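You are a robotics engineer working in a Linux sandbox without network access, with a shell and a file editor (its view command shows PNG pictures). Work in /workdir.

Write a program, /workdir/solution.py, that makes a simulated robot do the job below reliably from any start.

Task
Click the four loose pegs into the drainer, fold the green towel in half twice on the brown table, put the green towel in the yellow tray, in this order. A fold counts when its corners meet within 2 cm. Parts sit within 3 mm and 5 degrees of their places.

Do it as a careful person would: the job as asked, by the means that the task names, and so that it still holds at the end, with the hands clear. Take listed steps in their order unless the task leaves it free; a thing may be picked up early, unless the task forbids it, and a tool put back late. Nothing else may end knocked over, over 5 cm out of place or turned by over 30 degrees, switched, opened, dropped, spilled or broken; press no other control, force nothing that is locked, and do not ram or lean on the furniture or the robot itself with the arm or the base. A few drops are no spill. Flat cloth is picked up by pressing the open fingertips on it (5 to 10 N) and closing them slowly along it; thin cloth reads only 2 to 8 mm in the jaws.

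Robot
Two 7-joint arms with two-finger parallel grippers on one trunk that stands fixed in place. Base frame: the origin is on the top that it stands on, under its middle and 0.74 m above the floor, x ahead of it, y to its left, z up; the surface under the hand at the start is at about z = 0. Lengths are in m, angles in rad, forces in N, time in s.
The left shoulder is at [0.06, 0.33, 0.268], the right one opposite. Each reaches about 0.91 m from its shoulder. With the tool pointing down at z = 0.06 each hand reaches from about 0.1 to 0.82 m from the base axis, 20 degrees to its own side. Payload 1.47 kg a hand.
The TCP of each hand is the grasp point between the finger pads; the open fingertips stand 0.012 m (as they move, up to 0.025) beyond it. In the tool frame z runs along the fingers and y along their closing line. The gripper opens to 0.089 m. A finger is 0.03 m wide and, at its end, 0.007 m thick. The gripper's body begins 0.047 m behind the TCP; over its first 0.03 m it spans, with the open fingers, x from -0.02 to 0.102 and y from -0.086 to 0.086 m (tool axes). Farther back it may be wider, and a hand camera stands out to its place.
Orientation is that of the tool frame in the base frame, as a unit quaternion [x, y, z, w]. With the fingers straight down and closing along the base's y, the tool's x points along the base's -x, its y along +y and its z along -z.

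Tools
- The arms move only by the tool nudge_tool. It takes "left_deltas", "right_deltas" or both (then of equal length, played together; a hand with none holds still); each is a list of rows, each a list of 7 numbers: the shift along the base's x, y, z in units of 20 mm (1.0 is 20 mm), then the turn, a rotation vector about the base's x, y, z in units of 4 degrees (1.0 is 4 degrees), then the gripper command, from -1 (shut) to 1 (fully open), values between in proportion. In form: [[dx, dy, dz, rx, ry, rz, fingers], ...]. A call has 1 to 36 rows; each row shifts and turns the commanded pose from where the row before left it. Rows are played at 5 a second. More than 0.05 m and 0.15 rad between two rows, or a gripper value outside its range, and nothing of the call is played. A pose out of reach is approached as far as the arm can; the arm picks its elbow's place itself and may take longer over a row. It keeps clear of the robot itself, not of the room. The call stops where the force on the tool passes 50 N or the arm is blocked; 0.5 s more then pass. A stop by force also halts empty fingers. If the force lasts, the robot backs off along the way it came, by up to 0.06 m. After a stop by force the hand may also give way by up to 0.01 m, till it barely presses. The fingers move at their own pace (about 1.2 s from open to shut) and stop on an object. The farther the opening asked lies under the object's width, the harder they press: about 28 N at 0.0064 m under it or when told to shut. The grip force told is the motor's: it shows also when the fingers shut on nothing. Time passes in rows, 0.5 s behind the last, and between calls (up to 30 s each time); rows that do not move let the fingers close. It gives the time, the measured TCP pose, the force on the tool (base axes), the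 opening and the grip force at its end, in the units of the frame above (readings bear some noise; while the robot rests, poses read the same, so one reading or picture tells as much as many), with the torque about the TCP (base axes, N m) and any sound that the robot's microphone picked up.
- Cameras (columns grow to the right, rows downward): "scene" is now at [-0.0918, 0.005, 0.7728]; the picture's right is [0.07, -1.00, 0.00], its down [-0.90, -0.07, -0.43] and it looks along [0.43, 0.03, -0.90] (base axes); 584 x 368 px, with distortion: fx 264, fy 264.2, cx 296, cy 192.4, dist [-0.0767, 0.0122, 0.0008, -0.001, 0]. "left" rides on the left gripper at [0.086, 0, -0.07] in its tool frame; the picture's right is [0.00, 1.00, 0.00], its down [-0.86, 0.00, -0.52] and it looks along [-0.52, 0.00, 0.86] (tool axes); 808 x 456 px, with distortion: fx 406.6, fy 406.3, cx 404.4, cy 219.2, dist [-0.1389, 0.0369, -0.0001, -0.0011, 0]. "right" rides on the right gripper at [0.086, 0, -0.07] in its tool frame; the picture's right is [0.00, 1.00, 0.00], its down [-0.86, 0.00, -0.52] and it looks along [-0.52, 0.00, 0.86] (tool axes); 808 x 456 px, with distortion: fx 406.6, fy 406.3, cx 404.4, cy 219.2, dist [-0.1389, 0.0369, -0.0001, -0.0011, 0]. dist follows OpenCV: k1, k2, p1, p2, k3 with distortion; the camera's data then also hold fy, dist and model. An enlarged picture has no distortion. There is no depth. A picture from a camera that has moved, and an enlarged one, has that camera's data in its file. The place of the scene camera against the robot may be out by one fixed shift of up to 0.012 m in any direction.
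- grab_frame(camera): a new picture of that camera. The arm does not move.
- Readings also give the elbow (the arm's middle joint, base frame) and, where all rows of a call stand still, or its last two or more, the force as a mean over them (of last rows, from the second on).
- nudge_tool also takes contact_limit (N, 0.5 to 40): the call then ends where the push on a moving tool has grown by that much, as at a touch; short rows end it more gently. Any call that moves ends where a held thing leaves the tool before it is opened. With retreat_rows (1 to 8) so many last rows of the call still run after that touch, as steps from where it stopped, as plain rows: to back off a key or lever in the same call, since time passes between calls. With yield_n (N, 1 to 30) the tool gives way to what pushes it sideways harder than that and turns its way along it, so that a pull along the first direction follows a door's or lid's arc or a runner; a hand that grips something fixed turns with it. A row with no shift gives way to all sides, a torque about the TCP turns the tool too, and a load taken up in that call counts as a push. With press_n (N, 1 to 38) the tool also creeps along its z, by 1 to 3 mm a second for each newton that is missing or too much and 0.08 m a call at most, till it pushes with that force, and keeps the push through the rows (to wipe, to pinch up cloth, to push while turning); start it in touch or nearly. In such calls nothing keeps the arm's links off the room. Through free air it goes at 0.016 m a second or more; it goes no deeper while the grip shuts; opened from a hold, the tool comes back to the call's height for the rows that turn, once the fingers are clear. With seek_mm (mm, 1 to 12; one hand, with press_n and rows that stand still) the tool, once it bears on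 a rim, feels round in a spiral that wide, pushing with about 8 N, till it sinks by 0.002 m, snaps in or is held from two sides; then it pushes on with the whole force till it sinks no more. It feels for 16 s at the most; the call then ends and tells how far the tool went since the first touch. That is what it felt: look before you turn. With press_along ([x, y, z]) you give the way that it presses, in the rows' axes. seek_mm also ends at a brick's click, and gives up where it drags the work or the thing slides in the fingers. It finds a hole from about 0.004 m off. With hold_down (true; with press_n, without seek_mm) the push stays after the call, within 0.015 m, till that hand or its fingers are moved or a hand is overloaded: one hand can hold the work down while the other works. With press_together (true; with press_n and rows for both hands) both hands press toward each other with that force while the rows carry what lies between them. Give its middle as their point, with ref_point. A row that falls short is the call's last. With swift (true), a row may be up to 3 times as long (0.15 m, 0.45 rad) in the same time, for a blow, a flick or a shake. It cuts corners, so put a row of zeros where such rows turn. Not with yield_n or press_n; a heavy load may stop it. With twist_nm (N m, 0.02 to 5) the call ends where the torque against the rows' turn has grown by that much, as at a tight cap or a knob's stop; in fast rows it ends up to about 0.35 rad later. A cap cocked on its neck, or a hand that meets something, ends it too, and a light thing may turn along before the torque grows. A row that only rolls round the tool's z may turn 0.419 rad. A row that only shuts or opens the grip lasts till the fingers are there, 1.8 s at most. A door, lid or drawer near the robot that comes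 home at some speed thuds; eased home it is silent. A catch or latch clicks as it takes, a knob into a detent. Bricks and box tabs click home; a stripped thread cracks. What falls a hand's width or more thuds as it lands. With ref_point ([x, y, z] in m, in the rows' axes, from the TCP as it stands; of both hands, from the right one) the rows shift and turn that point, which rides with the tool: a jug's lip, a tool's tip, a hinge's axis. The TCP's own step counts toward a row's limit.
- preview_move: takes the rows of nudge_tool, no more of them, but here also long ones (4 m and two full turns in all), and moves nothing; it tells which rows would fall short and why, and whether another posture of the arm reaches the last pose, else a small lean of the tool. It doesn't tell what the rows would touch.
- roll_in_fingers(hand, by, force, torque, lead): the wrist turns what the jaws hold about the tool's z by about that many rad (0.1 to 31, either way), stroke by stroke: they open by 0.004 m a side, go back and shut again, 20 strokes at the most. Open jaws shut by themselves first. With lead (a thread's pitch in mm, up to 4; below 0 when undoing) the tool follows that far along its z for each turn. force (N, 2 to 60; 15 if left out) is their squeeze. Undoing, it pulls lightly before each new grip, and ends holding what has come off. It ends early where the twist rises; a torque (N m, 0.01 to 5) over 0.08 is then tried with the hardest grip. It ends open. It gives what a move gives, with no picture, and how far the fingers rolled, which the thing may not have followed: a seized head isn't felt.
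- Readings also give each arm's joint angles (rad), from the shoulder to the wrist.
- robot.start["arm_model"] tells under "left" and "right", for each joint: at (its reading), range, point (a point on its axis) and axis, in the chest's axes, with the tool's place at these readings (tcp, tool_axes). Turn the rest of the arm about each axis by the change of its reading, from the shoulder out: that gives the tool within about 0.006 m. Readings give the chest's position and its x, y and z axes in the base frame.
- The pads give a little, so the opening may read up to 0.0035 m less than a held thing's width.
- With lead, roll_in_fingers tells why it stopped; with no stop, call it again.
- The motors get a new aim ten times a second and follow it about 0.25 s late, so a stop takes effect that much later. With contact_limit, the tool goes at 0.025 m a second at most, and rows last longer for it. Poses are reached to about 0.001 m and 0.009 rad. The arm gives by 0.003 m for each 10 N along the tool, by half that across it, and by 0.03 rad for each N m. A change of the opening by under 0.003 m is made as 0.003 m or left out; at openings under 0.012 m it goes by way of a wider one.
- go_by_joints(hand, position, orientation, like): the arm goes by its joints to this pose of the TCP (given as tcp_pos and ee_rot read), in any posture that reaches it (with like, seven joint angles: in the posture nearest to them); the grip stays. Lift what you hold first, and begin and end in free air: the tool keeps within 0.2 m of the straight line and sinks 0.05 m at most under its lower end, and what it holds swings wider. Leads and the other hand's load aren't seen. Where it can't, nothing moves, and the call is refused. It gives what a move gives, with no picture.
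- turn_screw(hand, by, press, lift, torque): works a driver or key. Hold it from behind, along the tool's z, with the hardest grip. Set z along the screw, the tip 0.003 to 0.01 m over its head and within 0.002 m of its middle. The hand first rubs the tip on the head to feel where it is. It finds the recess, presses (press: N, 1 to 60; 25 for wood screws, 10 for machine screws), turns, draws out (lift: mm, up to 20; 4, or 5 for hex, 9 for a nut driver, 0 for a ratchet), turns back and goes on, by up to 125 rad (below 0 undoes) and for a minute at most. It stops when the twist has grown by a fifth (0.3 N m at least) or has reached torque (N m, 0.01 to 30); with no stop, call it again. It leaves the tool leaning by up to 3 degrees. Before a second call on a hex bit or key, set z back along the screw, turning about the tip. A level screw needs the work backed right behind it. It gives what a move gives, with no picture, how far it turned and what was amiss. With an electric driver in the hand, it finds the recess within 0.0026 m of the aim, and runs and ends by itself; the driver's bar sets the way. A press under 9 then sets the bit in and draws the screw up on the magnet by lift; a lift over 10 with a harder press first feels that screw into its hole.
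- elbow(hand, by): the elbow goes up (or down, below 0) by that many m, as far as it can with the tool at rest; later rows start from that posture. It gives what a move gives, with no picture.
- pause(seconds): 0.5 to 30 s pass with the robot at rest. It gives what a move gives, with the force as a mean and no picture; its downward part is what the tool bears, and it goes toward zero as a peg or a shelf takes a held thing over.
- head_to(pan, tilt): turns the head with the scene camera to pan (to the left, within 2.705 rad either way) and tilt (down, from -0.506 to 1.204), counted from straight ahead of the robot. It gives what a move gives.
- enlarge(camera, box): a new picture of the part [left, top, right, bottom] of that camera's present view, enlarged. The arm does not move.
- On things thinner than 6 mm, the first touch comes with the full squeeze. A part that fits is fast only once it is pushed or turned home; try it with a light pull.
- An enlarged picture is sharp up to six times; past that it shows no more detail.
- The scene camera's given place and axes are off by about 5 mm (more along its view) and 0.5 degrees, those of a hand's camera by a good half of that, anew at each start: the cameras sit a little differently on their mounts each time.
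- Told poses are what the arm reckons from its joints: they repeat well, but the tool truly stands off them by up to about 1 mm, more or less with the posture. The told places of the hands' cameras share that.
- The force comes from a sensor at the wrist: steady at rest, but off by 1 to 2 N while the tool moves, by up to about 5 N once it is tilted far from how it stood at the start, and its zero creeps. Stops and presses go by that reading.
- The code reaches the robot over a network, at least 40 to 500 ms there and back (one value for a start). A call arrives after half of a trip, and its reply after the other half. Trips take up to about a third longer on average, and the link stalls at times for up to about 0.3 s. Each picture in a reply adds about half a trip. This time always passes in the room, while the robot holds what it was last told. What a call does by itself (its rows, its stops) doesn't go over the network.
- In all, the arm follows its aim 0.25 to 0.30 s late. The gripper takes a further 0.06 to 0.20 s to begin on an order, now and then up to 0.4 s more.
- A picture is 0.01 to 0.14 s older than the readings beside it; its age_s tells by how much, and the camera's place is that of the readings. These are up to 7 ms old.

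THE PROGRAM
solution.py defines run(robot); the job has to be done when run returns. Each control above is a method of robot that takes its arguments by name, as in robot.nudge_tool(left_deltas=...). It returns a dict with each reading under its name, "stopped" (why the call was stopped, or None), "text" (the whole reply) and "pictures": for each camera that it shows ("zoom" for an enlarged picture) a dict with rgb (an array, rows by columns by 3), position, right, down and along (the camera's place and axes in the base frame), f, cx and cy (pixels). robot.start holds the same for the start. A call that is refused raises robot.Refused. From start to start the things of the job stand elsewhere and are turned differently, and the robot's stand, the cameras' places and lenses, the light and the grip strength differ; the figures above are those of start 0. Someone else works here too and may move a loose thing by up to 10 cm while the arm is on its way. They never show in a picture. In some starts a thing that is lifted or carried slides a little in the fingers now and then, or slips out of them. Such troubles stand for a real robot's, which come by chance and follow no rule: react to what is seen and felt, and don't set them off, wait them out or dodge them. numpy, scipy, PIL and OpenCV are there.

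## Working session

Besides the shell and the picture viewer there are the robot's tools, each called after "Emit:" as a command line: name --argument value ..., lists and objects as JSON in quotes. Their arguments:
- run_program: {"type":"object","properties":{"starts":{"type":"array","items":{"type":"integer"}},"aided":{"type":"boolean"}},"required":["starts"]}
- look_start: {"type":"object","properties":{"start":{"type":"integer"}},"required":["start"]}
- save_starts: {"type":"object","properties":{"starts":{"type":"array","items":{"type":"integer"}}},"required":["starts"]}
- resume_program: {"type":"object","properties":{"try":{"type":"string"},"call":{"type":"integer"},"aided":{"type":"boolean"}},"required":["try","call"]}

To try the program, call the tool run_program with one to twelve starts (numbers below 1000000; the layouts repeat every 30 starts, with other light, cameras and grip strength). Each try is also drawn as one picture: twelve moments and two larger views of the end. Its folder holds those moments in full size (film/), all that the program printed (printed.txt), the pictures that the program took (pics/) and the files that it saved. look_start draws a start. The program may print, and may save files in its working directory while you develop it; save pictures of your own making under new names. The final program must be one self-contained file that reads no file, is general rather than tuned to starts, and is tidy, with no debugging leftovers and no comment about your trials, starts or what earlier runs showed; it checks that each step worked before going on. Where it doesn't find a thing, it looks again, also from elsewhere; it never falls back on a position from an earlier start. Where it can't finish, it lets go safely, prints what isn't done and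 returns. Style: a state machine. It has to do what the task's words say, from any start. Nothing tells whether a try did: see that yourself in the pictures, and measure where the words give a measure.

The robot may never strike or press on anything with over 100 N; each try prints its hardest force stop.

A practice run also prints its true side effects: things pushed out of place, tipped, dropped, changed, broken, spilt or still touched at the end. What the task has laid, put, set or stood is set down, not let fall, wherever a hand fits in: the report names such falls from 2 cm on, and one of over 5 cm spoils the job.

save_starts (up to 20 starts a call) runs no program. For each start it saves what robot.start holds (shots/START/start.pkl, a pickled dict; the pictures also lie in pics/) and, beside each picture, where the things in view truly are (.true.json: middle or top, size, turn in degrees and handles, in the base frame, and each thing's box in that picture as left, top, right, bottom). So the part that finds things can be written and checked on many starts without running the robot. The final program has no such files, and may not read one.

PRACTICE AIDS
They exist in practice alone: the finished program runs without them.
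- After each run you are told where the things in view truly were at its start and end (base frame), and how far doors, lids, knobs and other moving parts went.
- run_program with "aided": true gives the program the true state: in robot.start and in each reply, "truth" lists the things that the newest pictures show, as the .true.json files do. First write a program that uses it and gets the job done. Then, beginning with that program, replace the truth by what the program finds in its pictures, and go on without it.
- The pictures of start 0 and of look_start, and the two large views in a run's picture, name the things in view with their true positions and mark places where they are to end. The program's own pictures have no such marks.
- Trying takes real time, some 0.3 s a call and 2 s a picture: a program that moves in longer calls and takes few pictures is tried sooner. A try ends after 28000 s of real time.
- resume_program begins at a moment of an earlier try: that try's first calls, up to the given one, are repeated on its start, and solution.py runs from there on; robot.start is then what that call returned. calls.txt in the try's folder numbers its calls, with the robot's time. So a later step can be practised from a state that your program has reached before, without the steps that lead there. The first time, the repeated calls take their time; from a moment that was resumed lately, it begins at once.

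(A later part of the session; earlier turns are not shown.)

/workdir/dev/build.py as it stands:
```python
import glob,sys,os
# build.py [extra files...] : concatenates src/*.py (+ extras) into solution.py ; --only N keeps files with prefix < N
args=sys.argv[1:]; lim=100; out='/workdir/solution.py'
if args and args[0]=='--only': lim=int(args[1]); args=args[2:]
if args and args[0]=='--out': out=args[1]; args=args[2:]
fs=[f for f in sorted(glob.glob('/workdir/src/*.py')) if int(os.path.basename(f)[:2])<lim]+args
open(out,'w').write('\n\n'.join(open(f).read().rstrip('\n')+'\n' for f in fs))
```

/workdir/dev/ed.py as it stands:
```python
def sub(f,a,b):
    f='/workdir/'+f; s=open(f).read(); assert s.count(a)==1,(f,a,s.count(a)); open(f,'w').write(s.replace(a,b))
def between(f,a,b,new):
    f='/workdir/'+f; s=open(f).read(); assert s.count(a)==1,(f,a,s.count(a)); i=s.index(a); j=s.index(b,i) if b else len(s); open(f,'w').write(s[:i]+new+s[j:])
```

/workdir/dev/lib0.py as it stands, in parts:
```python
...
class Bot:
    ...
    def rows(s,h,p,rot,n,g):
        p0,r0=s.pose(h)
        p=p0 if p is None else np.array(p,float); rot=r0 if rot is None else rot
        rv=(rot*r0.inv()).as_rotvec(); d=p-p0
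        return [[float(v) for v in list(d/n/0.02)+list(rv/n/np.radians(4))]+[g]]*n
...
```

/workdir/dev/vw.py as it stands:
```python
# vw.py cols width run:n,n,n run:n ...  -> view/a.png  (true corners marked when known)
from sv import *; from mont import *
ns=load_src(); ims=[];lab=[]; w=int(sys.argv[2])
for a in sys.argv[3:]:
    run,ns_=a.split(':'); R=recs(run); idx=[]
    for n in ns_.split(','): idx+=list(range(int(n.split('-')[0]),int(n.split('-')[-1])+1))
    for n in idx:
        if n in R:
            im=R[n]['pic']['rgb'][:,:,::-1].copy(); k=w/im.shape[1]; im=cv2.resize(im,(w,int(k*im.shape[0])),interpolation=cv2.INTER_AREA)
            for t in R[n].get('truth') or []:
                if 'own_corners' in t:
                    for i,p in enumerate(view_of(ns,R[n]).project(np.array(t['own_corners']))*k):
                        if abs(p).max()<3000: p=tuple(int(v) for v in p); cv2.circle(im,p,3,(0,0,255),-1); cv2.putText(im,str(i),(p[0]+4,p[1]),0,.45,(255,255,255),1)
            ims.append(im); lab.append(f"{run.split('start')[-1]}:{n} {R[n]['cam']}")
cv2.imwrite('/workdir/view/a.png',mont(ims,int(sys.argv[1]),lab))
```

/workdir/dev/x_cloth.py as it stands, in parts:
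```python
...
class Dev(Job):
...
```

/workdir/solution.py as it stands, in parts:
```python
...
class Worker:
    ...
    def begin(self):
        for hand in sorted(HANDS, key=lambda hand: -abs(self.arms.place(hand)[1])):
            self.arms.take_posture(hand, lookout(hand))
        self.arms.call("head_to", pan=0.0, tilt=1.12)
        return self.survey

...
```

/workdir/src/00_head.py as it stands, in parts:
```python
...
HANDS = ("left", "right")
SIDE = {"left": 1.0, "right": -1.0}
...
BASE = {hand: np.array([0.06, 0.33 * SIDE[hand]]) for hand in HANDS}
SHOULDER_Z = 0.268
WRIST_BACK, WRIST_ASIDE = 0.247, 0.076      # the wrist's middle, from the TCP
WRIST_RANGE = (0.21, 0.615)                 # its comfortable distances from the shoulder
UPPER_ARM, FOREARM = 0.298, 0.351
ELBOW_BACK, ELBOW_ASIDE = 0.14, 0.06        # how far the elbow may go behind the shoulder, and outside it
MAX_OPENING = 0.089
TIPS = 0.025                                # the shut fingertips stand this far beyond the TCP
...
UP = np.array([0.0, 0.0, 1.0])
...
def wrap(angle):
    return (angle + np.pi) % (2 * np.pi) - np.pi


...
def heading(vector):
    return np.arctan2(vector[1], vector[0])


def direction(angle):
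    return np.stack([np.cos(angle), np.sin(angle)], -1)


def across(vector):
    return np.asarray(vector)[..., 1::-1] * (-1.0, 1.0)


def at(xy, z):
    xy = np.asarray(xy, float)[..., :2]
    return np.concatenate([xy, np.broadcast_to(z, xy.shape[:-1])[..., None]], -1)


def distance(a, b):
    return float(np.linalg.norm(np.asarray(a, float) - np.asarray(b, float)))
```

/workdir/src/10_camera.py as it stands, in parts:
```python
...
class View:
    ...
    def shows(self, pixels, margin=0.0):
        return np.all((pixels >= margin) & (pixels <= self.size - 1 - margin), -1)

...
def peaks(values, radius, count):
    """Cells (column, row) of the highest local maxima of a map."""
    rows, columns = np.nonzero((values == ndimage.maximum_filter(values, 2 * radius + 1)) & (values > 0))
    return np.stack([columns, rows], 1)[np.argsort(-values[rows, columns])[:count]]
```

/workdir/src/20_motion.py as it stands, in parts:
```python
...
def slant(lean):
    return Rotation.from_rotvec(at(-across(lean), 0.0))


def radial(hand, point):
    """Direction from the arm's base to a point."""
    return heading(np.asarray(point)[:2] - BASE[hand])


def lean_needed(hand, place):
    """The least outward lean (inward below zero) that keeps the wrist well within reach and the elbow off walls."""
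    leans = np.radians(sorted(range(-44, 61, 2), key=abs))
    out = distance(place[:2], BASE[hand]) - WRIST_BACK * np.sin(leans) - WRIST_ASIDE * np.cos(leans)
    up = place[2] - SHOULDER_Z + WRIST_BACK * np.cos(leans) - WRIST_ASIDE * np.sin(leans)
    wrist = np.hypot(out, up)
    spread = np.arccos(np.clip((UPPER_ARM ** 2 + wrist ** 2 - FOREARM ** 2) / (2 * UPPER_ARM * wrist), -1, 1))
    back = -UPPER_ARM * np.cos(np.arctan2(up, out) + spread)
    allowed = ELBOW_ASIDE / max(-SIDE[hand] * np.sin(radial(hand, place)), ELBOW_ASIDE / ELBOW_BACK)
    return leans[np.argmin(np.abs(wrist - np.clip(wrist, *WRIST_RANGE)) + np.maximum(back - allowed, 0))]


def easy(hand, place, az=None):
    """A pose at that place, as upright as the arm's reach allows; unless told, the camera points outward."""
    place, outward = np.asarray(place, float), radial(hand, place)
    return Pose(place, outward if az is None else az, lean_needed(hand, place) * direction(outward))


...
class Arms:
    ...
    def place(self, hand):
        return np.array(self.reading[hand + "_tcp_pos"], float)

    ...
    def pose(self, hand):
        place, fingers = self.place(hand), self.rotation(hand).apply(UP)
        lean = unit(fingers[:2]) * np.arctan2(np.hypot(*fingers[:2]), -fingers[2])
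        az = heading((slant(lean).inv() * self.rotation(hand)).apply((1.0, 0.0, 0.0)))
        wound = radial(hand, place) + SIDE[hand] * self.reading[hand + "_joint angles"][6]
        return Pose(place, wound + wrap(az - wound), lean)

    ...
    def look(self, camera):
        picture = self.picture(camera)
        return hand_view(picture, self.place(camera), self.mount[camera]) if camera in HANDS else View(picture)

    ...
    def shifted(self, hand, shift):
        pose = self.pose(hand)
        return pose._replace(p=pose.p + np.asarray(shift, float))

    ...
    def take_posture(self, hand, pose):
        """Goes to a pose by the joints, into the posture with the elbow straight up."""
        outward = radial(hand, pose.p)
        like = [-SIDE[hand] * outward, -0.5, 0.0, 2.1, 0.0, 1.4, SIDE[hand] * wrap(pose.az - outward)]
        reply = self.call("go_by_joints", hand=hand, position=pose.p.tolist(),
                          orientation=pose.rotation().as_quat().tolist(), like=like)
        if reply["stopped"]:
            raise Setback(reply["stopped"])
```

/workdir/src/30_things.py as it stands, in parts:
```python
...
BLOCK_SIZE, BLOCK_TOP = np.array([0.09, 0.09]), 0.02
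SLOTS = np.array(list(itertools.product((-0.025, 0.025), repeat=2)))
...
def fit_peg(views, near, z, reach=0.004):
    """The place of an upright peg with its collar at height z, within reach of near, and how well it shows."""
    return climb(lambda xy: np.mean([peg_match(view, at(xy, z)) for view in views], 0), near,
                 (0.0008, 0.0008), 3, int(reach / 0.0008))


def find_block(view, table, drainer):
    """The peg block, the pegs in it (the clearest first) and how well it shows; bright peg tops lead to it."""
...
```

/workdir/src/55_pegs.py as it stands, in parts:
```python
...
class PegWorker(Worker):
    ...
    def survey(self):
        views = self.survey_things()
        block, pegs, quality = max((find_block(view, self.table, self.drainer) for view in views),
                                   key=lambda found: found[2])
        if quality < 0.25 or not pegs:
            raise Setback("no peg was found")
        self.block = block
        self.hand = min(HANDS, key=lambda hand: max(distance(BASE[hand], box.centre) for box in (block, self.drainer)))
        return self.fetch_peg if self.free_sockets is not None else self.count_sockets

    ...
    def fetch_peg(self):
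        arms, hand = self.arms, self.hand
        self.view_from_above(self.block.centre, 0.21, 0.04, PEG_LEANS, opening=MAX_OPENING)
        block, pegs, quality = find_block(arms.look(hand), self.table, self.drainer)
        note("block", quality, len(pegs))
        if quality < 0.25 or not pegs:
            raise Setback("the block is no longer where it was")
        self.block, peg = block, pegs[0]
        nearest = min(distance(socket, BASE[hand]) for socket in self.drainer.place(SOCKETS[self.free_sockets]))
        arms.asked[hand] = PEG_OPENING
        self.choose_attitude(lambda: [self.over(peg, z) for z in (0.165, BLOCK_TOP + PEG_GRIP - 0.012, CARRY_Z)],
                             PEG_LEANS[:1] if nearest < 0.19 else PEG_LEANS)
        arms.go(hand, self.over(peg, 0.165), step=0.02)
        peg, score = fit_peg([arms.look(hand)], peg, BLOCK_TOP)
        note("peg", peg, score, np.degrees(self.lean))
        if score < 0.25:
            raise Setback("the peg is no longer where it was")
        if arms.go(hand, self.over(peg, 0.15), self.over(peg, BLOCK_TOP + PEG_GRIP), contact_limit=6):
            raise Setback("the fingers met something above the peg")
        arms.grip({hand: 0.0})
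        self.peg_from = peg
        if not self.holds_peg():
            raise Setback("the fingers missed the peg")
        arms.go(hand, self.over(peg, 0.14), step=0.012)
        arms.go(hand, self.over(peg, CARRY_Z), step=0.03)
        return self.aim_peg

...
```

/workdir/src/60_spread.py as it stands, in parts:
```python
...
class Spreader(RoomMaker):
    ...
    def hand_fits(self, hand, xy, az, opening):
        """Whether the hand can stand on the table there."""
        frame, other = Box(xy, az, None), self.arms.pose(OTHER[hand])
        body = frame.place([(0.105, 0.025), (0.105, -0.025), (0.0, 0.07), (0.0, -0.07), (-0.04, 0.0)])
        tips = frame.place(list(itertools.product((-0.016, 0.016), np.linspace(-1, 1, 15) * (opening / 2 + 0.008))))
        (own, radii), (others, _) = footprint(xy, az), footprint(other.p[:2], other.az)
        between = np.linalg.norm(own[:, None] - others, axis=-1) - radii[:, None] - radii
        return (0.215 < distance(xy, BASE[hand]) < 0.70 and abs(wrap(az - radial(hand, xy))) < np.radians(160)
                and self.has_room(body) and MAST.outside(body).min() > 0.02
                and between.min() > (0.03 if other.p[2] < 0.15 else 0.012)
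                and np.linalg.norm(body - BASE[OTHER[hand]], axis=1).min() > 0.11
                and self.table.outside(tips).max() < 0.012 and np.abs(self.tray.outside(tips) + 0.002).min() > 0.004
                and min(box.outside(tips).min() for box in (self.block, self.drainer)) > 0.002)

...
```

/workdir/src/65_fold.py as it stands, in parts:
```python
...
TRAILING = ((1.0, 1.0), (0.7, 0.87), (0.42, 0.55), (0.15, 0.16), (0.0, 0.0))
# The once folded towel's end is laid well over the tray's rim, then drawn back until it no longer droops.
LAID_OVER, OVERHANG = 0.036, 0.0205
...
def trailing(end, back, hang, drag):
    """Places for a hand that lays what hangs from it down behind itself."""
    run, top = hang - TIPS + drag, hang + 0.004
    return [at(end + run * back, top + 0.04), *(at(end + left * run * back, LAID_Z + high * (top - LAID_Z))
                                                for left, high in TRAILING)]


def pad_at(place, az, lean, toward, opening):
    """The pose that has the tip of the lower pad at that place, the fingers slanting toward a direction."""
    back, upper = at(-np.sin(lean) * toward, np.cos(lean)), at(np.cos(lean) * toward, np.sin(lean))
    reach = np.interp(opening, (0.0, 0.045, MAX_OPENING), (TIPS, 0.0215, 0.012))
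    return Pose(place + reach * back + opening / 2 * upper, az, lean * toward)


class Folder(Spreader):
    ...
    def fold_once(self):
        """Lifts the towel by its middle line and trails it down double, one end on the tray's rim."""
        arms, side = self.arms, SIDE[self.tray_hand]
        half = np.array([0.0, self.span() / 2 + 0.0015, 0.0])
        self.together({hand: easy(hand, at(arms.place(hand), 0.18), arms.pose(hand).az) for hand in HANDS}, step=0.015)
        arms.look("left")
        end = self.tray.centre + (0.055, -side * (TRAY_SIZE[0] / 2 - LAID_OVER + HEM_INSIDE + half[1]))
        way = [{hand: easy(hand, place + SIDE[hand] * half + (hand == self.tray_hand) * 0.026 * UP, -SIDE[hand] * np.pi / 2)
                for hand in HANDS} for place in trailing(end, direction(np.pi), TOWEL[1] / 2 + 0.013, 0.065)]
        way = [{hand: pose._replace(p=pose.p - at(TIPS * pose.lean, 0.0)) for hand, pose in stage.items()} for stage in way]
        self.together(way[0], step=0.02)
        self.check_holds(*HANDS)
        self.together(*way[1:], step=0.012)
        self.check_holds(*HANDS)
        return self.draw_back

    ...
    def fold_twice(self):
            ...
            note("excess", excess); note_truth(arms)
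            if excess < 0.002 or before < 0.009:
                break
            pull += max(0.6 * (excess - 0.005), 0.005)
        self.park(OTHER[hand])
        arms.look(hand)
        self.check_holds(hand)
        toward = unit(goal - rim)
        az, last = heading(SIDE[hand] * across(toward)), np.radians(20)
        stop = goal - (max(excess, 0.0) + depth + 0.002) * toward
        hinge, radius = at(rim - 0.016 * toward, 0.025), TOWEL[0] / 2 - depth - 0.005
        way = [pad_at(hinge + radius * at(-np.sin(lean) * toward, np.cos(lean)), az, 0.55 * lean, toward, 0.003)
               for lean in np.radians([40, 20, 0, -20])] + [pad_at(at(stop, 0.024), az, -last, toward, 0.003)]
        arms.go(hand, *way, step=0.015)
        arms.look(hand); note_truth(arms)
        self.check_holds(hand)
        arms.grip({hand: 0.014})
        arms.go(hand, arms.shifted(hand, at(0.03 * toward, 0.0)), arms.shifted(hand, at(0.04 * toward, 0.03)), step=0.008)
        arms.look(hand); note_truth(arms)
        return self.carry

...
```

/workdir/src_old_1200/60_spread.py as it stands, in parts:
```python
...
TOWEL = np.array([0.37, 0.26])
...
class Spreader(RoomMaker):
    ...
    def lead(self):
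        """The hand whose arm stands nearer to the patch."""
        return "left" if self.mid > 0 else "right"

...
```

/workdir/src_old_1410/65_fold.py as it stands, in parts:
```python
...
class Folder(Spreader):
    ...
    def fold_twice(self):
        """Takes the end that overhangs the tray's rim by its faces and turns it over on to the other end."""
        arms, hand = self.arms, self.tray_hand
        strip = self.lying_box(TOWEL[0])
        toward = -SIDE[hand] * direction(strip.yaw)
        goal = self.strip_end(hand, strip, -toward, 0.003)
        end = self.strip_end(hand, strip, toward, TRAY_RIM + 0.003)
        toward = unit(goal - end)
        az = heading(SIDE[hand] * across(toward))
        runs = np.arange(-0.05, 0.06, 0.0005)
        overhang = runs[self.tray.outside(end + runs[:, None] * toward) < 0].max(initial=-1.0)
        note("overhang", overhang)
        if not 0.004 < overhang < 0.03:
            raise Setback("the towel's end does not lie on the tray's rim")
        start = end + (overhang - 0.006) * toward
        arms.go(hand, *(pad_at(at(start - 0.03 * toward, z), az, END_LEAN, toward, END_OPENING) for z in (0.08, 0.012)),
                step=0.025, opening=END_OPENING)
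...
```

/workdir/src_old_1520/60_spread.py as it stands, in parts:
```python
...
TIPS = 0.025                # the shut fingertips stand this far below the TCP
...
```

```bash
cd /workdir; cat src/30_things.py; cd dev; python vw.py 4 480 067_start350:16,20,27,41
```

```text
# ---------------------------------------------------------------- finding the rigid things
TABLE_SIZE = np.array([0.69, 1.29])
TRAY_SIZE, TRAY_RIM, TRAY_FLOOR = np.array([0.26, 0.20]), 0.022, 0.004
PLATE_SIZE, PLATE_TOP, RACK_SIZE = np.array([0.17, 0.115]), 0.012, np.array([0.135, 0.08])
SOCKETS = np.array([(x, y) for x in (-0.056, 0.0, 0.056) for y in (-0.0288, 0.0288)])
SOCKET_RIM, SOCKET_RADIUS = 0.0315, 0.0095
BLOCK_SIZE, BLOCK_TOP = np.array([0.09, 0.09]), 0.02
SLOTS = np.array(list(itertools.product((-0.025, 0.025), repeat=2)))
PEG_LENGTH, COLLAR_RADIUS = 0.095, 0.009
ROOM = ((-0.15, -0.95), (0.72, 0.95))


class Box(namedtuple("Box", "centre yaw size")):
    """A rectangle on the table."""

    def place(self, local):
        return self.centre + np.asarray(local) @ np.array([direction(self.yaw), across(direction(self.yaw))])

    def local(self, xy):
        return (np.asarray(xy)[..., :2] - self.centre) @ np.array([direction(self.yaw), across(direction(self.yaw))]).T

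    def outside(self, xy):
        """How far points lie outside it; below zero inside."""
        over = np.abs(self.local(xy)) - self.size / 2
        return np.linalg.norm(np.maximum(over, 0), axis=-1) + np.minimum(over.max(-1), 0)


def placed(poses, points, tangents):
    """An outline given in a thing's own axes, at each of many poses (x, y, yaw)."""
    turns = Rotation.from_rotvec(poses[:, 2:] * UP).as_matrix().transpose(0, 2, 1)
    return points @ turns + at(poses[:, None, :2], 0.0), tangents @ turns


def box_outline(size, z, count):
    shares = np.linspace(-0.42, 0.42, count)
    ways = [(side * np.eye(2)[k], np.eye(2)[1 - k]) for k in (0, 1) for side in (-0.5, 0.5)]
    return (np.array([at((out + share * way) * size, z) for out, way in ways for share in shares]),
            np.array([at(way, 0.0) for _, way in ways for _ in shares]))


def ring_outline(radius, z, count=12):
    spokes = direction(np.arange(count) * 2 * np.pi / count)
    return at(radius * spokes, z), at(across(spokes), 0.0)


def joined(outlines):
    return tuple(np.concatenate(part, -2) for part in zip(*outlines))


def outline_score(views, outline):
    return lambda poses: np.mean([view.edge_match(*placed(poses, *outline)).mean(-1) for view in views], 0)


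def blueness(view):
    red, green, blue = view.colours
    return np.clip(((blue - (red + green) / 2) / (blue + red + 25) - 0.15) / 0.2, 0, 1)


def yellowness(view):
    red, green, blue = view.colours
    hue = (green - blue) / (np.abs(red - blue) + 5)
    return np.clip((hue - 0.6) / 0.1, 0, 1) * (hue < 1.15) * np.clip((green - blue - 45) / 30, 0, 1)


def evidence(views, measure, grid, z):
    return np.max([view.sample(measure(view), grid.level(z)) for view in views], 0)


def best_match(values, grid, pattern, yaws):
    """The pose (x, y, yaw) at which a pattern, a function of a thing's own x and y, best matches a map."""
    reach = Grid((-0.2, -0.2), (0.2, 0.2), grid.step)
    found = []
    for yaw in yaws:
        kernel = pattern(Box(reach.xy.mean((0, 1)), yaw, None).local(reach.xy)).astype(np.float32)
        scores = cv2.filter2D(values, -1, kernel / kernel[kernel > 0].sum(), borderType=cv2.BORDER_CONSTANT)
        _, score, _, cell = cv2.minMaxLoc(scores)
        found.append((score, *grid.place(cell), yaw))
    return np.array(max(found)[1:]), max(found)[0]


def woodness(view):
    red, green, blue = view.colours
    return ((red > 1.15 * green) & (green > 1.05 * blue) & (red > 60)).astype(np.float32)


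def find_table(views):
    """The table's outline: edges with wood on their inner side."""
    outline, within = box_outline(TABLE_SIZE, 0.0, 40), box_outline(TABLE_SIZE - 0.03, 0.0, 40)
    centre = np.zeros(3)
    for axis, low, high in ((1, -0.45, 0.45), (0, 0.0, 0.38), (1, -0.45, 0.45)):
        trials = np.tile(centre, (int((high - low) / 0.0015), 1))
        trials[:, axis] = np.linspace(low, high, len(trials))
        centre = trials[np.argmax(sum((view.edge_match(*placed(trials, *outline))
                                       * view.sample(woodness(view), placed(trials, *within)[0])).mean(-1)
                                      for view in views))]
    return Box(centre[:2], 0.0, TABLE_SIZE)


def find_tray(views, table):
    grid = Grid(*ROOM, 0.005)
    yellow = evidence(views, yellowness, grid, 0.012) * (table.outside(grid.xy) < 0.02)

    def pattern(xy):
        outside = Box(np.zeros(2), 0.0, TRAY_SIZE).outside(xy)
        return (outside < 0) - 1.0 * ((outside > 0.005) & (outside < 0.03))

    pose, filled = best_match(yellow, grid, pattern, np.radians(np.arange(0, 180, 4)))
    rim = outline_score(views, box_outline(TRAY_SIZE, TRAY_RIM, 12))
    pose, outlined = climb(rim, pose, (0.003, 0.003, 0.025), 3, 5)
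    return Box(pose[:2], pose[2], TRAY_SIZE) if filled > 0.4 or (filled > 0.12 and outlined > 0.35) else None


def socket_outline(middle=(0.0, 0.0)):
    points, tangents = joined([ring_outline(SOCKET_RADIUS, SOCKET_RIM), ring_outline(0.0052, SOCKET_RIM - 0.0015, 8),
                               ring_outline(SOCKET_RADIUS, PLATE_TOP, 8)])
    return points + at(middle, 0.0), tangents


def find_drainer(views, table):
    grid = Grid(*ROOM, 0.0025)
    blue = evidence(views, blueness, grid, 0.022) * (table.outside(grid.xy) < 0)

    def pattern(xy):
        nearest = np.linalg.norm(xy[..., None, :] - SOCKETS, axis=-1).min(-1)
        return (nearest < 0.008) - 0.3 * ((nearest > 0.022) & (nearest < 0.03))

    pose, score = best_match(blue, grid, pattern, np.radians(np.arange(0, 180, 5)))
    if score < 0.3:
        return None
    return max((fit_drainer(views, Box(pose[:2] + step * direction(pose[2]), pose[2], PLATE_SIZE))
                for step in np.unique(SOCKETS[:, 0])), key=lambda found: found[1])[0]


def fit_drainer(views, near):
    """The drainer where it lies within a few mm of near, and how well it shows."""
    outline = joined([box_outline(PLATE_SIZE, PLATE_TOP, 16)] + [socket_outline(middle) for middle in SOCKETS])
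    pose, score = climb(outline_score(views, outline), (*near.centre, near.yaw), (0.0015, 0.0015, 0.02), 3, 3)
    return Box(pose[:2], pose[2], PLATE_SIZE), score


def fit_socket(view, near):
    """The middle of an empty socket that lies within a few mm of near, and how well it shows."""
    score = outline_score([view], socket_outline())
    return climb(lambda xy: score(at(xy, 0.0)), near, (0.0006, 0.0006), 3, 8)


def peg_match(view, feet, axes=UP):
    """How well the view shows pegs with their collars' undersides at feet and their shafts along axes."""
    feet, axes = (part[..., None, :] for part in np.broadcast_arrays(feet, axes))
    side = unit(np.cross(axes, view.position - feet))
    front = np.cross(side, axes)

    def arc(height, radius, half, count):
        angles = np.radians(np.linspace(-half, half, count))[:, None]
        return (feet + height * axes + radius * (np.cos(angles) * front + np.sin(angles) * side),
                np.cos(angles) * side - np.sin(angles) * front)

    heights = np.linspace(0.018, 0.088, 7)[:, None]
    shaft = [(feet + heights * axes + sign * (0.0066 - 0.009 * heights) * side, axes + 0 * heights) for sign in (-1, 1)]
    parts = shaft + [arc(PEG_LENGTH - 0.001, -0.0056, 105, 8), arc(0.004, COLLAR_RADIUS, 100, 6),
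                     arc(0.0, COLLAR_RADIUS, 60, 4)]
    return view.edge_match(*joined(parts)).mean(-1)


def fit_peg(views, near, z, reach=0.004):
    """The place of an upright peg with its collar at height z, within reach of near, and how well it shows."""
    return climb(lambda xy: np.mean([peg_match(view, at(xy, z)) for view in views], 0), near,
                 (0.0008, 0.0008), 3, int(reach / 0.0008))


def find_block(view, table, drainer):
    """The peg block, the pegs in it (the clearest first) and how well it shows; bright peg tops lead to it."""
    grid = Grid(*ROOM, 0.0015)
    top = view.sample(np.log(view.colours[2] + 20), grid.level(BLOCK_TOP + PEG_LENGTH), np.nan)
    spots = np.nan_to_num(cv2.GaussianBlur(top, (0, 0), 2) - cv2.GaussianBlur(top, (0, 0), 4.5))
    spots *= (table.outside(grid.xy) < 0) & (drainer.outside(grid.xy) > 0.01)
    leads = sorted((fit_peg([view], xy, BLOCK_TOP, 0.003) for xy in grid.place(peaks(spots, 5, 60))),
                   key=lambda lead: -lead[1])[:8]
    if not leads:
        return None, [], 0.0
    rim = outline_score([view], box_outline(BLOCK_SIZE, BLOCK_TOP, 10))
    hole, hole_run = ring_outline(0.0058, 0.0)

    def slots(poses):
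        places = placed(poses, at(SLOTS, BLOCK_TOP), at(SLOTS, 0.0))[0]
        return peg_match(view, places), view.edge_match(places[..., None, :] + hole, hole_run).mean(-1)

    def score(poses):
        return 0.4 * rim(poses) + 0.6 * np.maximum(*slots(poses)).mean(-1)

    yaws = np.radians(np.arange(0, 360, 2.0))
    trials = np.concatenate([at(xy - np.linalg.norm(SLOTS[0]) * direction(yaws + np.pi / 4), yaws) for xy, _ in leads])
    pose, quality = climb(score, trials[score(trials).argmax()], (0.001, 0.001, 0.02), 3)
    block = Box(pose[:2], pose[2], BLOCK_SIZE)
    filled, empty = (part[0] for part in slots(pose[None]))
    return block, [block.place(SLOTS[k]) for k in np.argsort(-filled) if filled[k] > max(empty[k], 0.15)], quality


def socket_freeness(views, middle):
    """From 0 to 1: how much of a socket's blue rim, which a peg's collar would cover, the best view shows."""
    rim = ring_outline(0.0055, SOCKET_RIM)[0] + at(middle, 0.0)
    return max(view.sample(blueness(view), rim).mean() for view in views)
```

View /workdir/view/a.png

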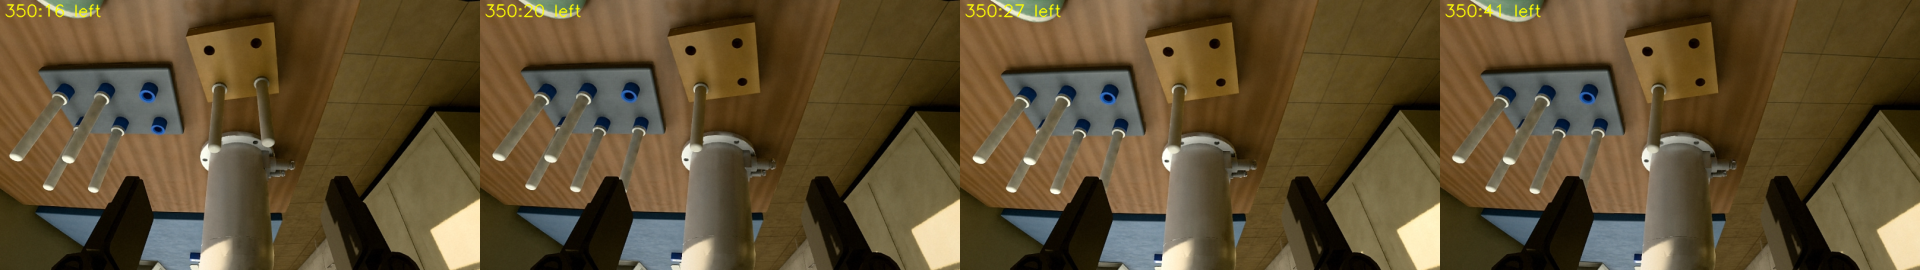

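```bash
cd /workdir/dev; cat > lay4.py <<'EOF'
# four layers' corners after fold 2 and in the tray, relative to the bottom layer's: (x, toward the tray, z) mm
import re,glob,sys,numpy as np,itertools
def spread(C): return max(np.linalg.norm(a-b) for a,b in itertools.combinations(C,2))
S=[]
for run in sys.argv[1:]:
  for f in sorted(glob.glob(f'/workdir/runs/{run}*/log.txt')):
    far={}; cur=None; st=None; rows=[]
    for l in open(f):
        p=l.split()
        if len(p)<5: continue
        if p[3]=='state':
            st=p[4]
            if st=='fold_once': cur=dict(far=dict(far)); rows.append(cur)
            if st=='size_up': cur=None
        if p[3]=='far' and 'true' in l: far[p[5]]=int(re.search(r'true#(\d)',l)[1])
        if cur is None: continue
        if p[3]=='TRUTH': cur.setdefault(st,[]).append(np.array(eval(p[4])))
        if p[3]=='end' and p[4] in('left','right'): cur.setdefault('hand',p[4])
        if p[3:5]==['end','held']: cur['w']=float(p[5])*1000
    for r in rows:
        if 'check_towel' not in r: continue
        a=r['far'][r['hand']]; b=r['far']['left' if r['hand']=='right' else 'right']; s=1 if r['hand']=='left' else -1
        out=f.split('/')[-2][9:]; Q=[]
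        for C in(r['fold_twice'][-2],r['fold_twice'][-1],r['check_towel'][-1]):
            D=(C[[b,b^1,a^1,a]]-C[b])*(1000,1000*s,1000); Q.append(D); out+=' |'+''.join('(%3.0f %3.0f %2.0f)'%tuple(d) for d in D[1+(len(Q)!=2):])+(' %2.0f'%spread(D))*(len(Q)>1)
        print(out,'w%.1f'%r['w']); S.append(Q[1:])
for sh in(0,-2,-4,-6,-8):
    v=np.array([[spread(D+np.outer((0,0,1,1),(0,sh,0))) for D in Q] for Q in S]).max(1); print(sh,np.median(v).round(1),(v>20).sum(),(v>17).sum(),len(v))
EOF
python lay4.py 065 066 067
```

```text
271 |( -9  12 20)( -2  11 24) |( -5  -1  2)( -8   0  6)( -6   4  7) 10 |( -6  -1  4)( -6   4  5)  9 w5.7
275 |( -7  11 29)( -1  31 33) |( -5   4  2)(-10  -3  4)( -6  -1 10) 12 |(-10  -0  4)( -7   2  9) 12 w4.4
278 |( -7   6 22)(  4  29 33) |( -5   5  2)( -7   0  5)(  4  18 26) 32 |( -8  -1  5)(  1  18 25) 31 w5.9
297 |( -6  11 23)(  0  17 29) |( -4   0  2)( -5  -2  9)( -1   1  9) 10 |( -5  -1  9)( -2   3  9) 10 w4.6
303 |( -6  -1 27)( 34  15  1) |(-10 -12 -1)( -8 -16  8)( 17  -6 24) 37 |( -3  -2  7)(  1   3 17) 17 w4.1
304 |( -7  12 31)( -1  20 35) |( -8   3  0)( -7  -1  1)( -2   5  4)  9 |( -5  -1  2)( -1   4  4)  7 w6.5
306 |(  6   4 24)(  4  14 35) |( -1   0  2)(  2  -3  2)(  1  -3 11) 11 |(  1  -3  3)( -1  -1 10) 10 w4.3
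309 |(  1  30 40)( 14  35 32) |( -6  -2  4)( -2   1 14)( 10   7 15) 21 |(  1  -2 12)(  7   8 13) 18 w10.8
310 |(  1  -6 19)(  2   0 24) |( -5  -3  3)(  5 -10  7)(  4  -9  8) 13 |(  4  -6  6)(  2  -5  8) 10 w4.3
312 |( -5   0 17)( -3  14 27) |( -6   2  1)( -7  -1  2)( -2   4 11) 12 |( -8   4  0)( -8  18  6) 21 w14.0
313 |( -4  12 28)(  5  25 32) |( -2   7  4)( -5   3  6)(  8  12 21) 25 |( -5   1  6)(  5  11 20) 23 w5.2
315 |( -7   7 23)(  5  32 30) |( -5   7  1)( -7   1  4)(  8  13 17) 23 |( -7  -2  4)(  5  13 17) 23 w4.8
317 |(-11  15 27)( -3  17 33) |( -6  -1  2)(-12   3  9)( -8   6  9) 15 |( -8   1  9)(-13  14 11) 22 w10.4
330 |(  8   7  9)(  5  21 25) |( -4  -3  2)(  2   7  3)(  3   7  9) 14 |(-21  34 -2)(-24  40  3) 47 w6.3
331 |( -6  12 28)(  1  20 33) |( -3   5  1)( -6   1  5)( -4   9 14) 17 |( -5   0  5)( -4   9 15) 18 w6.0
332 |( -4   9 33)(  4  14 29) |( -5   6  2)( -4  -8  1)(  4   1  6) 14 |( -4  -7  3)(  2   3  6) 12 w3.9
335 |(  8  -5 15)( 20   6 17) |( -3   5  0)(  7  -8 10)( 22   3  7) 26 |(  3  -6  7)( 15   5  6) 18 w6.8
338 |(  5   8 40)( 39  24 23) |( -3   1  1)(  5 -16  2)( 27   5 23) 37 |(  2  -7  6)( 19  10 23) 31 w4.4
341 |(  1   9 32)(  9  14 30) |( -4   5  0)(  2  -9 -1)( 12  -2  3) 18 |(  1  -7  2)( 10  -1  4) 14 w4.4
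344 |(  1  12 36)(  3  18 33) |( -3   2  7)(  0  -5  9)(  2   2  9) 10 |(  3  -3  9)(  4   9  8) 13 w10.7
346 |(  3   9 35)(  5  26 34) |( -3   4  0)(  2  -8  4)(  5   2 11) 14 |(  2  -6  5)(  3   5 10) 12 w6.0
348 |( -4   1 21)( -1   4 30) |( -2  -6  2)( -4  -5  3)( -1  -8  4)  9 |( -5  -1  3)( -6   0  4)  7 w4.8
349 |(-15   7 26)( -6  19 32) |( -6   7  6)(-16  -4  8)( -6   3 17) 18 |(-10  -2 10)( -2   6 15) 16 w4.8
350 |( -8   8 26)( -4  18 35) |( -4   2  1)( -8  -2  3)( -7  -0  5)  9 |( -7  -2  3)( -7   1  5)  9 w6.0
352 |( -5  14 20)(  2  40 34) |( -7   5 -2)( -7   6  5)( -6  16 18) 25 |( -2  11  8)( -1  21 16) 26 w12.5
0 17.9 11 14 25
-2 18.6 10 14 25
-4 18.1 9 15 25
-6 19.1 11 15 25
-8 19.9 12 15 25
```

```bash
cd /workdir; grep -n "end_lean" -r dev/*.py src_old_1200 src_old_1310 | cut -c1-220 | head
```

```text
dev/x_a.py:48:        way=[self.jaw(p0+(p1-p0)*(1-np.cos(t))/2,np.interp(t,(0,np.pi),(.026,.013))+P['rise']*R*np.sin(t),az,np.interp(t,(0,1.5,2.8),(L,0,-P['end_lean'])),u,.003) for t in A]
dev/x_a.py:50:        self.steer(hand,[(self.jaw(p1+.03*k*u,.013,az,P['end_lean'],-u,w),w) for k,w in zip(np.linspace(0,1,9),np.linspace(.008,.04,9))]); self.snap(hand,b)
dev/x_a.py:56:P=dict(overhang=.023,s=.05,lean=47,open=.036,depth=.017,rise=.85,short=.017,end_lean=25)
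src_old_1310/65_fold.py:146:        last = np.radians(P["end_lean"])
```

```bash
cd /workdir; rm -rf src_old_1945; cp -r src src_old_1945; cat > /tmp/e2.py <<'EOF'
import sys; sys.path.insert(0,'/workdir/dev')
from ed import *
F='src/20_motion.py'
between(F,'def lean_needed(','def easy(','''def arm_shape(hand, place, lean):
    """With the elbow up and the tool leaning outward: the wrist's distance from the shoulder, the upper arm's slant."""
    out = distance(place[:2], BASE[hand]) - WRIST_BACK * np.sin(lean) - WRIST_ASIDE * np.cos(lean)
    up = place[2] - SHOULDER_Z + WRIST_BACK * np.cos(lean) - WRIST_ASIDE * np.sin(lean)
    wrist = np.hypot(out, up)
    return wrist, np.arctan2(out, up) - angle_between(UPPER_ARM, wrist, FOREARM)


def angle_between(a, b, opposite):
    """The angle between two sides of a triangle."""
    return np.arccos(np.clip((a ** 2 + b ** 2 - opposite ** 2) / (2 * a * b), -1, 1))


def lean_needed(hand, place):
    """The least outward lean (inward below zero) that keeps the wrist well within reach and the elbow off walls."""
    leans = np.radians(sorted(range(-44, 61, 2), key=abs))
    wrist, upper_arm = arm_shape(hand, place, leans)
    allowed = ELBOW_ASIDE / max(-SIDE[hand] * np.sin(radial(hand, place)), ELBOW_ASIDE / ELBOW_BACK)
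    too_far_back = np.maximum(-UPPER_ARM * np.sin(upper_arm) - allowed, 0)
    return leans[np.argmin(np.abs(wrist - np.clip(wrist, *WRIST_RANGE)) + too_far_back)]


''')
sub(F,'''        like = [-SIDE[hand] * outward, -0.5, 0.0, 2.1, 0.0, 1.4, SIDE[hand] * wrap(pose.az - outward)]
''','''        lean = pose.lean @ direction(outward)
        wrist, upper_arm = arm_shape(hand, pose.p, lean)
        shoulder, elbow = upper_arm - SHOULDER_ZERO, ELBOW_ZERO - angle_between(UPPER_ARM, FOREARM, wrist)
        like = [-SIDE[hand] * outward, shoulder, 0.0, elbow, 0.0, np.pi - shoulder - elbow - lean,
                SIDE[hand] * wrap(pose.az - outward)]
        if P.get('oldlike'): like[1::2]=-.5,2.1,1.4
        P['like']=like
''')
sub('src/00_head.py','UPPER_ARM, FOREARM = 0.298, 0.351\n','UPPER_ARM, FOREARM = 0.298, 0.351\nSHOULDER_ZERO, ELBOW_ZERO = 0.177, 3.541    # the upper arm\'s slant and the elbow\'s angle when their joints read zero\n')
EOF
python /tmp/e2.py; python dev/build.py dev/rec.py dev/x_cloth.py; cat >> solution.py <<'EOF'
def run(robot):
    j=Dev(robot); j.begin(); a=j.arms
    for old in (1,0):
        P['oldlike']=old
        for hand,p,az in (('left',(.45,.23,.33),None),('left',(.27,.24,.24),-1.57),('left',(.36,.4,.26),0),('left',(.25,.3,.24),1.57),('right',(.36,-.31,.26),0),('right',(.3,-.2,.24),2.),('right',(.45,-.1,.4),0)):
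            a.take_posture(hand,easy(hand,p,az)); print(old,hand,p,np.round(P['like'],2),np.round(a.reading[hand+'_joint angles'],2),np.round(a.reading[hand+'_elbow'],2))
EOF
```

```text
(no output)
```

Emit:
run_program --starts '[331]' --aided true

```text
start 331: the program ran to its end; ended at 39 s after 17 calls; force stops 0; side effects: none; picture: runs/068_start331/film.png
truly, at the start (base frame, m): drainer peg middle [0.461, -0.168, 0.061], turned 85.0 degrees; drainer peg middle [0.411, -0.164, 0.061], turned 85.0 degrees; drainer peg middle [0.465, -0.118, 0.061], turned 85.0 degrees; drainer peg middle [0.415, -0.114, 0.061], turned 85.0 degrees; green towel middle [0.237, 0.003, 0.02], its own corners [[0.327, 0.04, 0.001], [0.231, 0.059, 0.001], [0.118, -0.018, 0.001], [0.187, 0.055, 0.01]], 20% lying open; brown table top [0.165, 0.03, 0.0], turned -90.0 degrees; yellow tray top [0.319, 0.352, 0.004], turned -87.0 degrees; peg block middle [0.438, -0.141, 0.01], turned 85.0 degrees; glassware drainer middle [0.225, -0.255, 0.064], turned 90.0 degrees; yellow tray middle [0.319, 0.352, 0.011], turned 93.0 degrees
truly, at the end (base frame, m): drainer peg middle [0.461, -0.168, 0.061], turned 85.0 degrees; drainer peg middle [0.411, -0.164, 0.061], turned 85.0 degrees; drainer peg middle [0.465, -0.118, 0.061], turned 85.0 degrees; drainer peg middle [0.415, -0.114, 0.061], turned 85.0 degrees; green towel middle [0.237, 0.003, 0.02], its own corners [[0.327, 0.04, 0.001], [0.231, 0.059, 0.001], [0.118, -0.018, 0.001], [0.187, 0.055, 0.01]], 20% lying open; brown table top [0.165, 0.03, 0.0], turned -90.0 degrees; yellow tray top [0.319, 0.352, 0.004], turned -87.0 degrees; yellow tray middle [0.319, 0.352, 0.011], turned 93.0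 degrees; peg block middle [0.438, -0.141, 0.01], turned 85.0 degrees
1 left (0.45, 0.23, 0.33) [ 0.25 -0.5   0.    2.1   0.    1.4   0.  ] [ 0.02 -0.26  0.2   2.02  0.06  1.39 -0.05] [0.03 0.32 0.56]
1 left (0.27, 0.24, 0.24) [ 0.4  -0.5   0.    2.1   0.    1.4  -1.17] [ 0.72 -0.67 -0.26  2.54 -0.13  1.5  -1.01] [-0.04  0.44  0.53]
1 left (0.36, 0.4, 0.26) [-0.23 -0.5   0.    2.1   0.    1.4  -0.23] [ 0.1  -0.61 -0.27  2.48 -0.16  1.26 -0.08] [-0.06  0.36  0.54]
1 left (0.25, 0.3, 0.24) [ 0.16 -0.5   0.    2.1   0.    1.4   1.73] [-0.27 -0.7   0.34  2.54  0.14  1.65  1.51] [-0.08  0.27  0.52]
1 right (0.36, -0.31, 0.26) [ 0.07 -0.5   0.    2.1   0.    1.4   0.07] [-0.31 -0.65  0.3   2.49  0.19  1.28 -0.12] [-0.07 -0.27  0.53]
1 right (0.3, -0.2, 0.24) [ 0.5 -0.5  0.   2.1  0.   1.4 -1.5] [ 0.82 -0.64 -0.26  2.53 -0.15  1.34 -1.34] [-0.02 -0.44  0.53]
1 right (0.45, -0.1, 0.4) [ 0.53 -0.5   0.    2.1   0.    1.4   0.53] [ 0.56 -0.06 -0.03  1.61  0.    1.59  0.54] [ 0.09 -0.31  0.56]
0 left (0.45, 0.23, 0.33) [ 0.25 -0.26  0.    2.02  0.    1.38  0.  ] [ 0.25 -0.25  0.    2.01  0.    1.39 -0.  ] [0.04 0.33 0.56]
0 left (0.27, 0.24, 0.24) [ 0.4  -0.65  0.    2.54  0.    1.49 -1.17] [ 0.42 -0.65 -0.    2.54 -0.    1.49 -1.16] [-0.06  0.38  0.53]
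0 left (0.36, 0.4, 0.26) [-0.23 -0.58  0.    2.47  0.    1.25 -0.23] [-0.22 -0.58 -0.02  2.48 -0.01  1.25 -0.22] [-0.06  0.31  0.54]
0 left (0.25, 0.3, 0.24) [ 0.16 -0.65  0.    2.54  0.    1.63  1.73] [ 0.13 -0.65  0.02  2.55  0.01  1.63  1.71] [-0.07  0.35  0.53]
0 right (0.36, -0.31, 0.26) [ 0.07 -0.61  0.    2.49  0.    1.26  0.07] [ 0.07 -0.61 -0.    2.49  0.    1.26  0.07] [-0.06 -0.34  0.54]
0 right (0.3, -0.2, 0.24) [ 0.5  -0.61  0.    2.53  0.    1.32 -1.5 ] [ 0.51 -0.61 -0.01  2.53 -0.01  1.32 -1.5 ] [-0.05 -0.39  0.54]
0 right (0.45, -0.1, 0.4) [ 0.53 -0.06  0.    1.61  0.    1.59  0.53] [ 0.48 -0.05  0.06  1.6   0.    1.59  0.53] [ 0.09 -0.31  0.56]
```

```bash
cd /workdir; cat > /tmp/e3.py <<'EOF'
import sys; sys.path.insert(0,'/workdir/dev')
from ed import *
sub('src/20_motion.py',"""        if P.get('oldlike'): like[1::2]=-.5,2.1,1.4
        P['like']=like
""","")
sub('src/60_spread.py',"and between.min() > (0.03 if other.p[2] < 0.15 else 0.012)","and between.min() > 0.03")
F='src/30_things.py'
sub(F,'''def find_block(view, table, drainer):
    """The peg block, the pegs in it (the clearest first) and how well it shows; bright peg tops lead to it."""''','''def find_block(view, table, drainer, last_seen):
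    """The peg block, the pegs in it (the clearest first) and how well it shows.

    Bright peg tops lead to it, and so do its slots where it was last seen, if it was."""''')
sub(F,'''    leads = sorted((fit_peg([view], xy, BLOCK_TOP, 0.003) for xy in grid.place(peaks(spots, 5, 60))),
                   key=lambda lead: -lead[1])[:8]
''','''    leads = [*grid.place(peaks(spots, 5, 60)), *(last_seen.place(SLOTS) if last_seen else ())]
    leads = sorted((fit_peg([view], xy, BLOCK_TOP, 0.003) for xy in leads), key=lambda lead: -lead[1])[:8]
''')
sub('src/55_pegs.py',"find_block(view, self.table, self.drainer) for","find_block(view, self.table, self.drainer, self.block) for")
sub('src/55_pegs.py',"find_block(arms.look(hand), self.table, self.drainer)","find_block(arms.look(hand), self.table, self.drainer, self.block)")
F='src/65_fold.py'
sub(F,"# The once folded towel's end is laid","""# At those stages, how much higher the hand over the tray is: it starts low, so that the rim sweeps the hems back.
OVER_RIM = (0.026, 0.0, 0.01, 0.02, 0.026, 0.026)
# The once folded towel's end is laid""")
between(F,"        way = [{hand: easy(hand, place + SIDE[hand] * half","        way = [{hand: pose._replace(p=pose.p - at(TIPS * pose.lean","""        way = [{hand: easy(hand, place + SIDE[hand] * half + (hand == self.tray_hand) * higher * UP, -SIDE[hand] * np.pi / 2)
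                for hand in HANDS}
               for place, higher in zip(trailing(end, direction(np.pi), TOWEL[1] / 2 + 0.013, 0.065), OVER_RIM)]
""")
sub(F,"az, last = heading(SIDE[hand] * across(toward)), np.radians(20)","az = heading(SIDE[hand] * across(toward))")
sub(F,"depth + 0.002) * toward","depth - 0.002) * toward")
sub(F,"""               for lean in np.radians([40, 20, 0, -20])] + [pad_at(at(stop, 0.024), az, -last, toward, 0.003)]
""","""               for lean in np.radians([40, 20, 0, -20])]
        way += [pad_at(at(stop - short * toward, z), az, np.radians(lean), toward, 0.003)
                for short, z, lean in ((0.003, 0.03, -20), (0.0, 0.021, -45))]
""")
sub(F,"arms.shifted(hand, at(0.03 * toward, 0.0)), arms.shifted(hand, at(0.04 * toward, 0.03)), step=0.008)","arms.shifted(hand, at(0.03 * toward, 0.003)), arms.shifted(hand, at(0.04 * toward, 0.03)), step=0.008)")
EOF
python /tmp/e3.py; python - <<'EOF'
import re,glob,numpy as np
for f in ('067_start338','067_start346','066_start308'):
    rows=[]
    for l in open(f'/workdir/runs/{f}/elbows.txt'):
        v=[eval(x) for x in re.findall(r'\[[^\]]*\]',l)]; rows.append((v[1][1],l.split()[:2],v[0],v[1]))
    print(f,*sorted(rows,reverse=True)[:9],sep='\n  ')
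EOF
```

```text
067_start338
  (0.4, ['234', 'go_by_joints'], [0.34, 0.31, 0.13], [-0.02, 0.4, 0.55])
  (0.39, ['261', 'nudge_tool'], [0.35, 0.36, 0.1], [0.02, 0.39, 0.56])
  (0.39, ['238', 'go_by_joints'], [0.34, 0.31, 0.13], [-0.02, 0.39, 0.55])
  (0.39, ['237', 'nudge_tool'], [0.34, 0.31, 0.13], [-0.02, 0.39, 0.55])
  (0.39, ['235', 'nudge_tool'], [0.34, 0.31, 0.13], [-0.02, 0.39, 0.55])
  (0.39, ['233', 'nudge_tool'], [0.34, 0.31, 0.13], [-0.02, 0.39, 0.55])
  (0.38, ['208', 'nudge_tool'], [0.22, 0.14, 0.22], [0.02, 0.38, 0.56])
  (0.38, ['189', 'go_by_joints'], [0.32, 0.08, 0.24], [0.02, 0.38, 0.56])
  (0.38, ['175', 'nudge_tool'], [0.24, 0.07, 0.24], [0.02, 0.38, 0.56])
067_start346
  (0.42, ['301', 'go_by_joints'], [0.28, 0.25, 0.24], [-0.05, 0.42, 0.53])
  (0.42, ['292', 'nudge_tool'], [0.28, 0.25, 0.28], [-0.05, 0.42, 0.53])
  (0.42, ['291', 'nudge_tool'], [0.28, 0.25, 0.24], [-0.05, 0.42, 0.53])
  (0.42, ['290', 'go_by_joints'], [0.28, 0.25, 0.24], [-0.05, 0.42, 0.53])
  (0.42, ['287', 'go_by_joints'], [0.28, 0.25, 0.24], [-0.05, 0.42, 0.53])
  (0.42, ['284', 'go_by_joints'], [0.28, 0.25, 0.24], [-0.05, 0.42, 0.53])
  (0.4, ['225', 'nudge_tool'], [0.24, 0.14, 0.22], [0.02, 0.4, 0.56])
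  (0.38, ['255', 'go_by_joints'], [0.37, 0.3, 0.13], [0.03, 0.38, 0.56])
  (0.38, ['254', 'nudge_tool'], [0.37, 0.3, 0.13], [0.03, 0.38, 0.56])
066_start308
  (0.42, ['495', 'nudge_tool'], [0.26, 0.15, 0.14], [-0.02, 0.42, 0.54])
  (0.4, ['496', 'nudge_tool'], [0.26, 0.15, 0.24], [0.0, 0.4, 0.55])
  (0.4, ['280', 'go_by_joints'], [0.26, 0.08, 0.24], [0.03, 0.4, 0.55])
  (0.39, ['384', 'nudge_tool'], [0.24, 0.03, 0.24], [0.03, 0.39, 0.56])
  (0.39, ['334', 'nudge_tool'], [0.24, 0.08, 0.24], [0.01, 0.39, 0.56])
  (0.39, ['295', 'nudge_tool'], [0.24, 0.03, 0.24], [0.03, 0.39, 0.56])
  (0.39, ['264', 'nudge_tool'], [0.24, 0.07, 0.24], [0.02, 0.39, 0.56])
  (0.39, ['253', 'nudge_tool'], [0.29, 0.14, 0.19], [0.0, 0.39, 0.55])
  (0.39, ['252', 'nudge_tool'], [0.29, 0.14, 0.19], [0.0, 0.39, 0.55])
```

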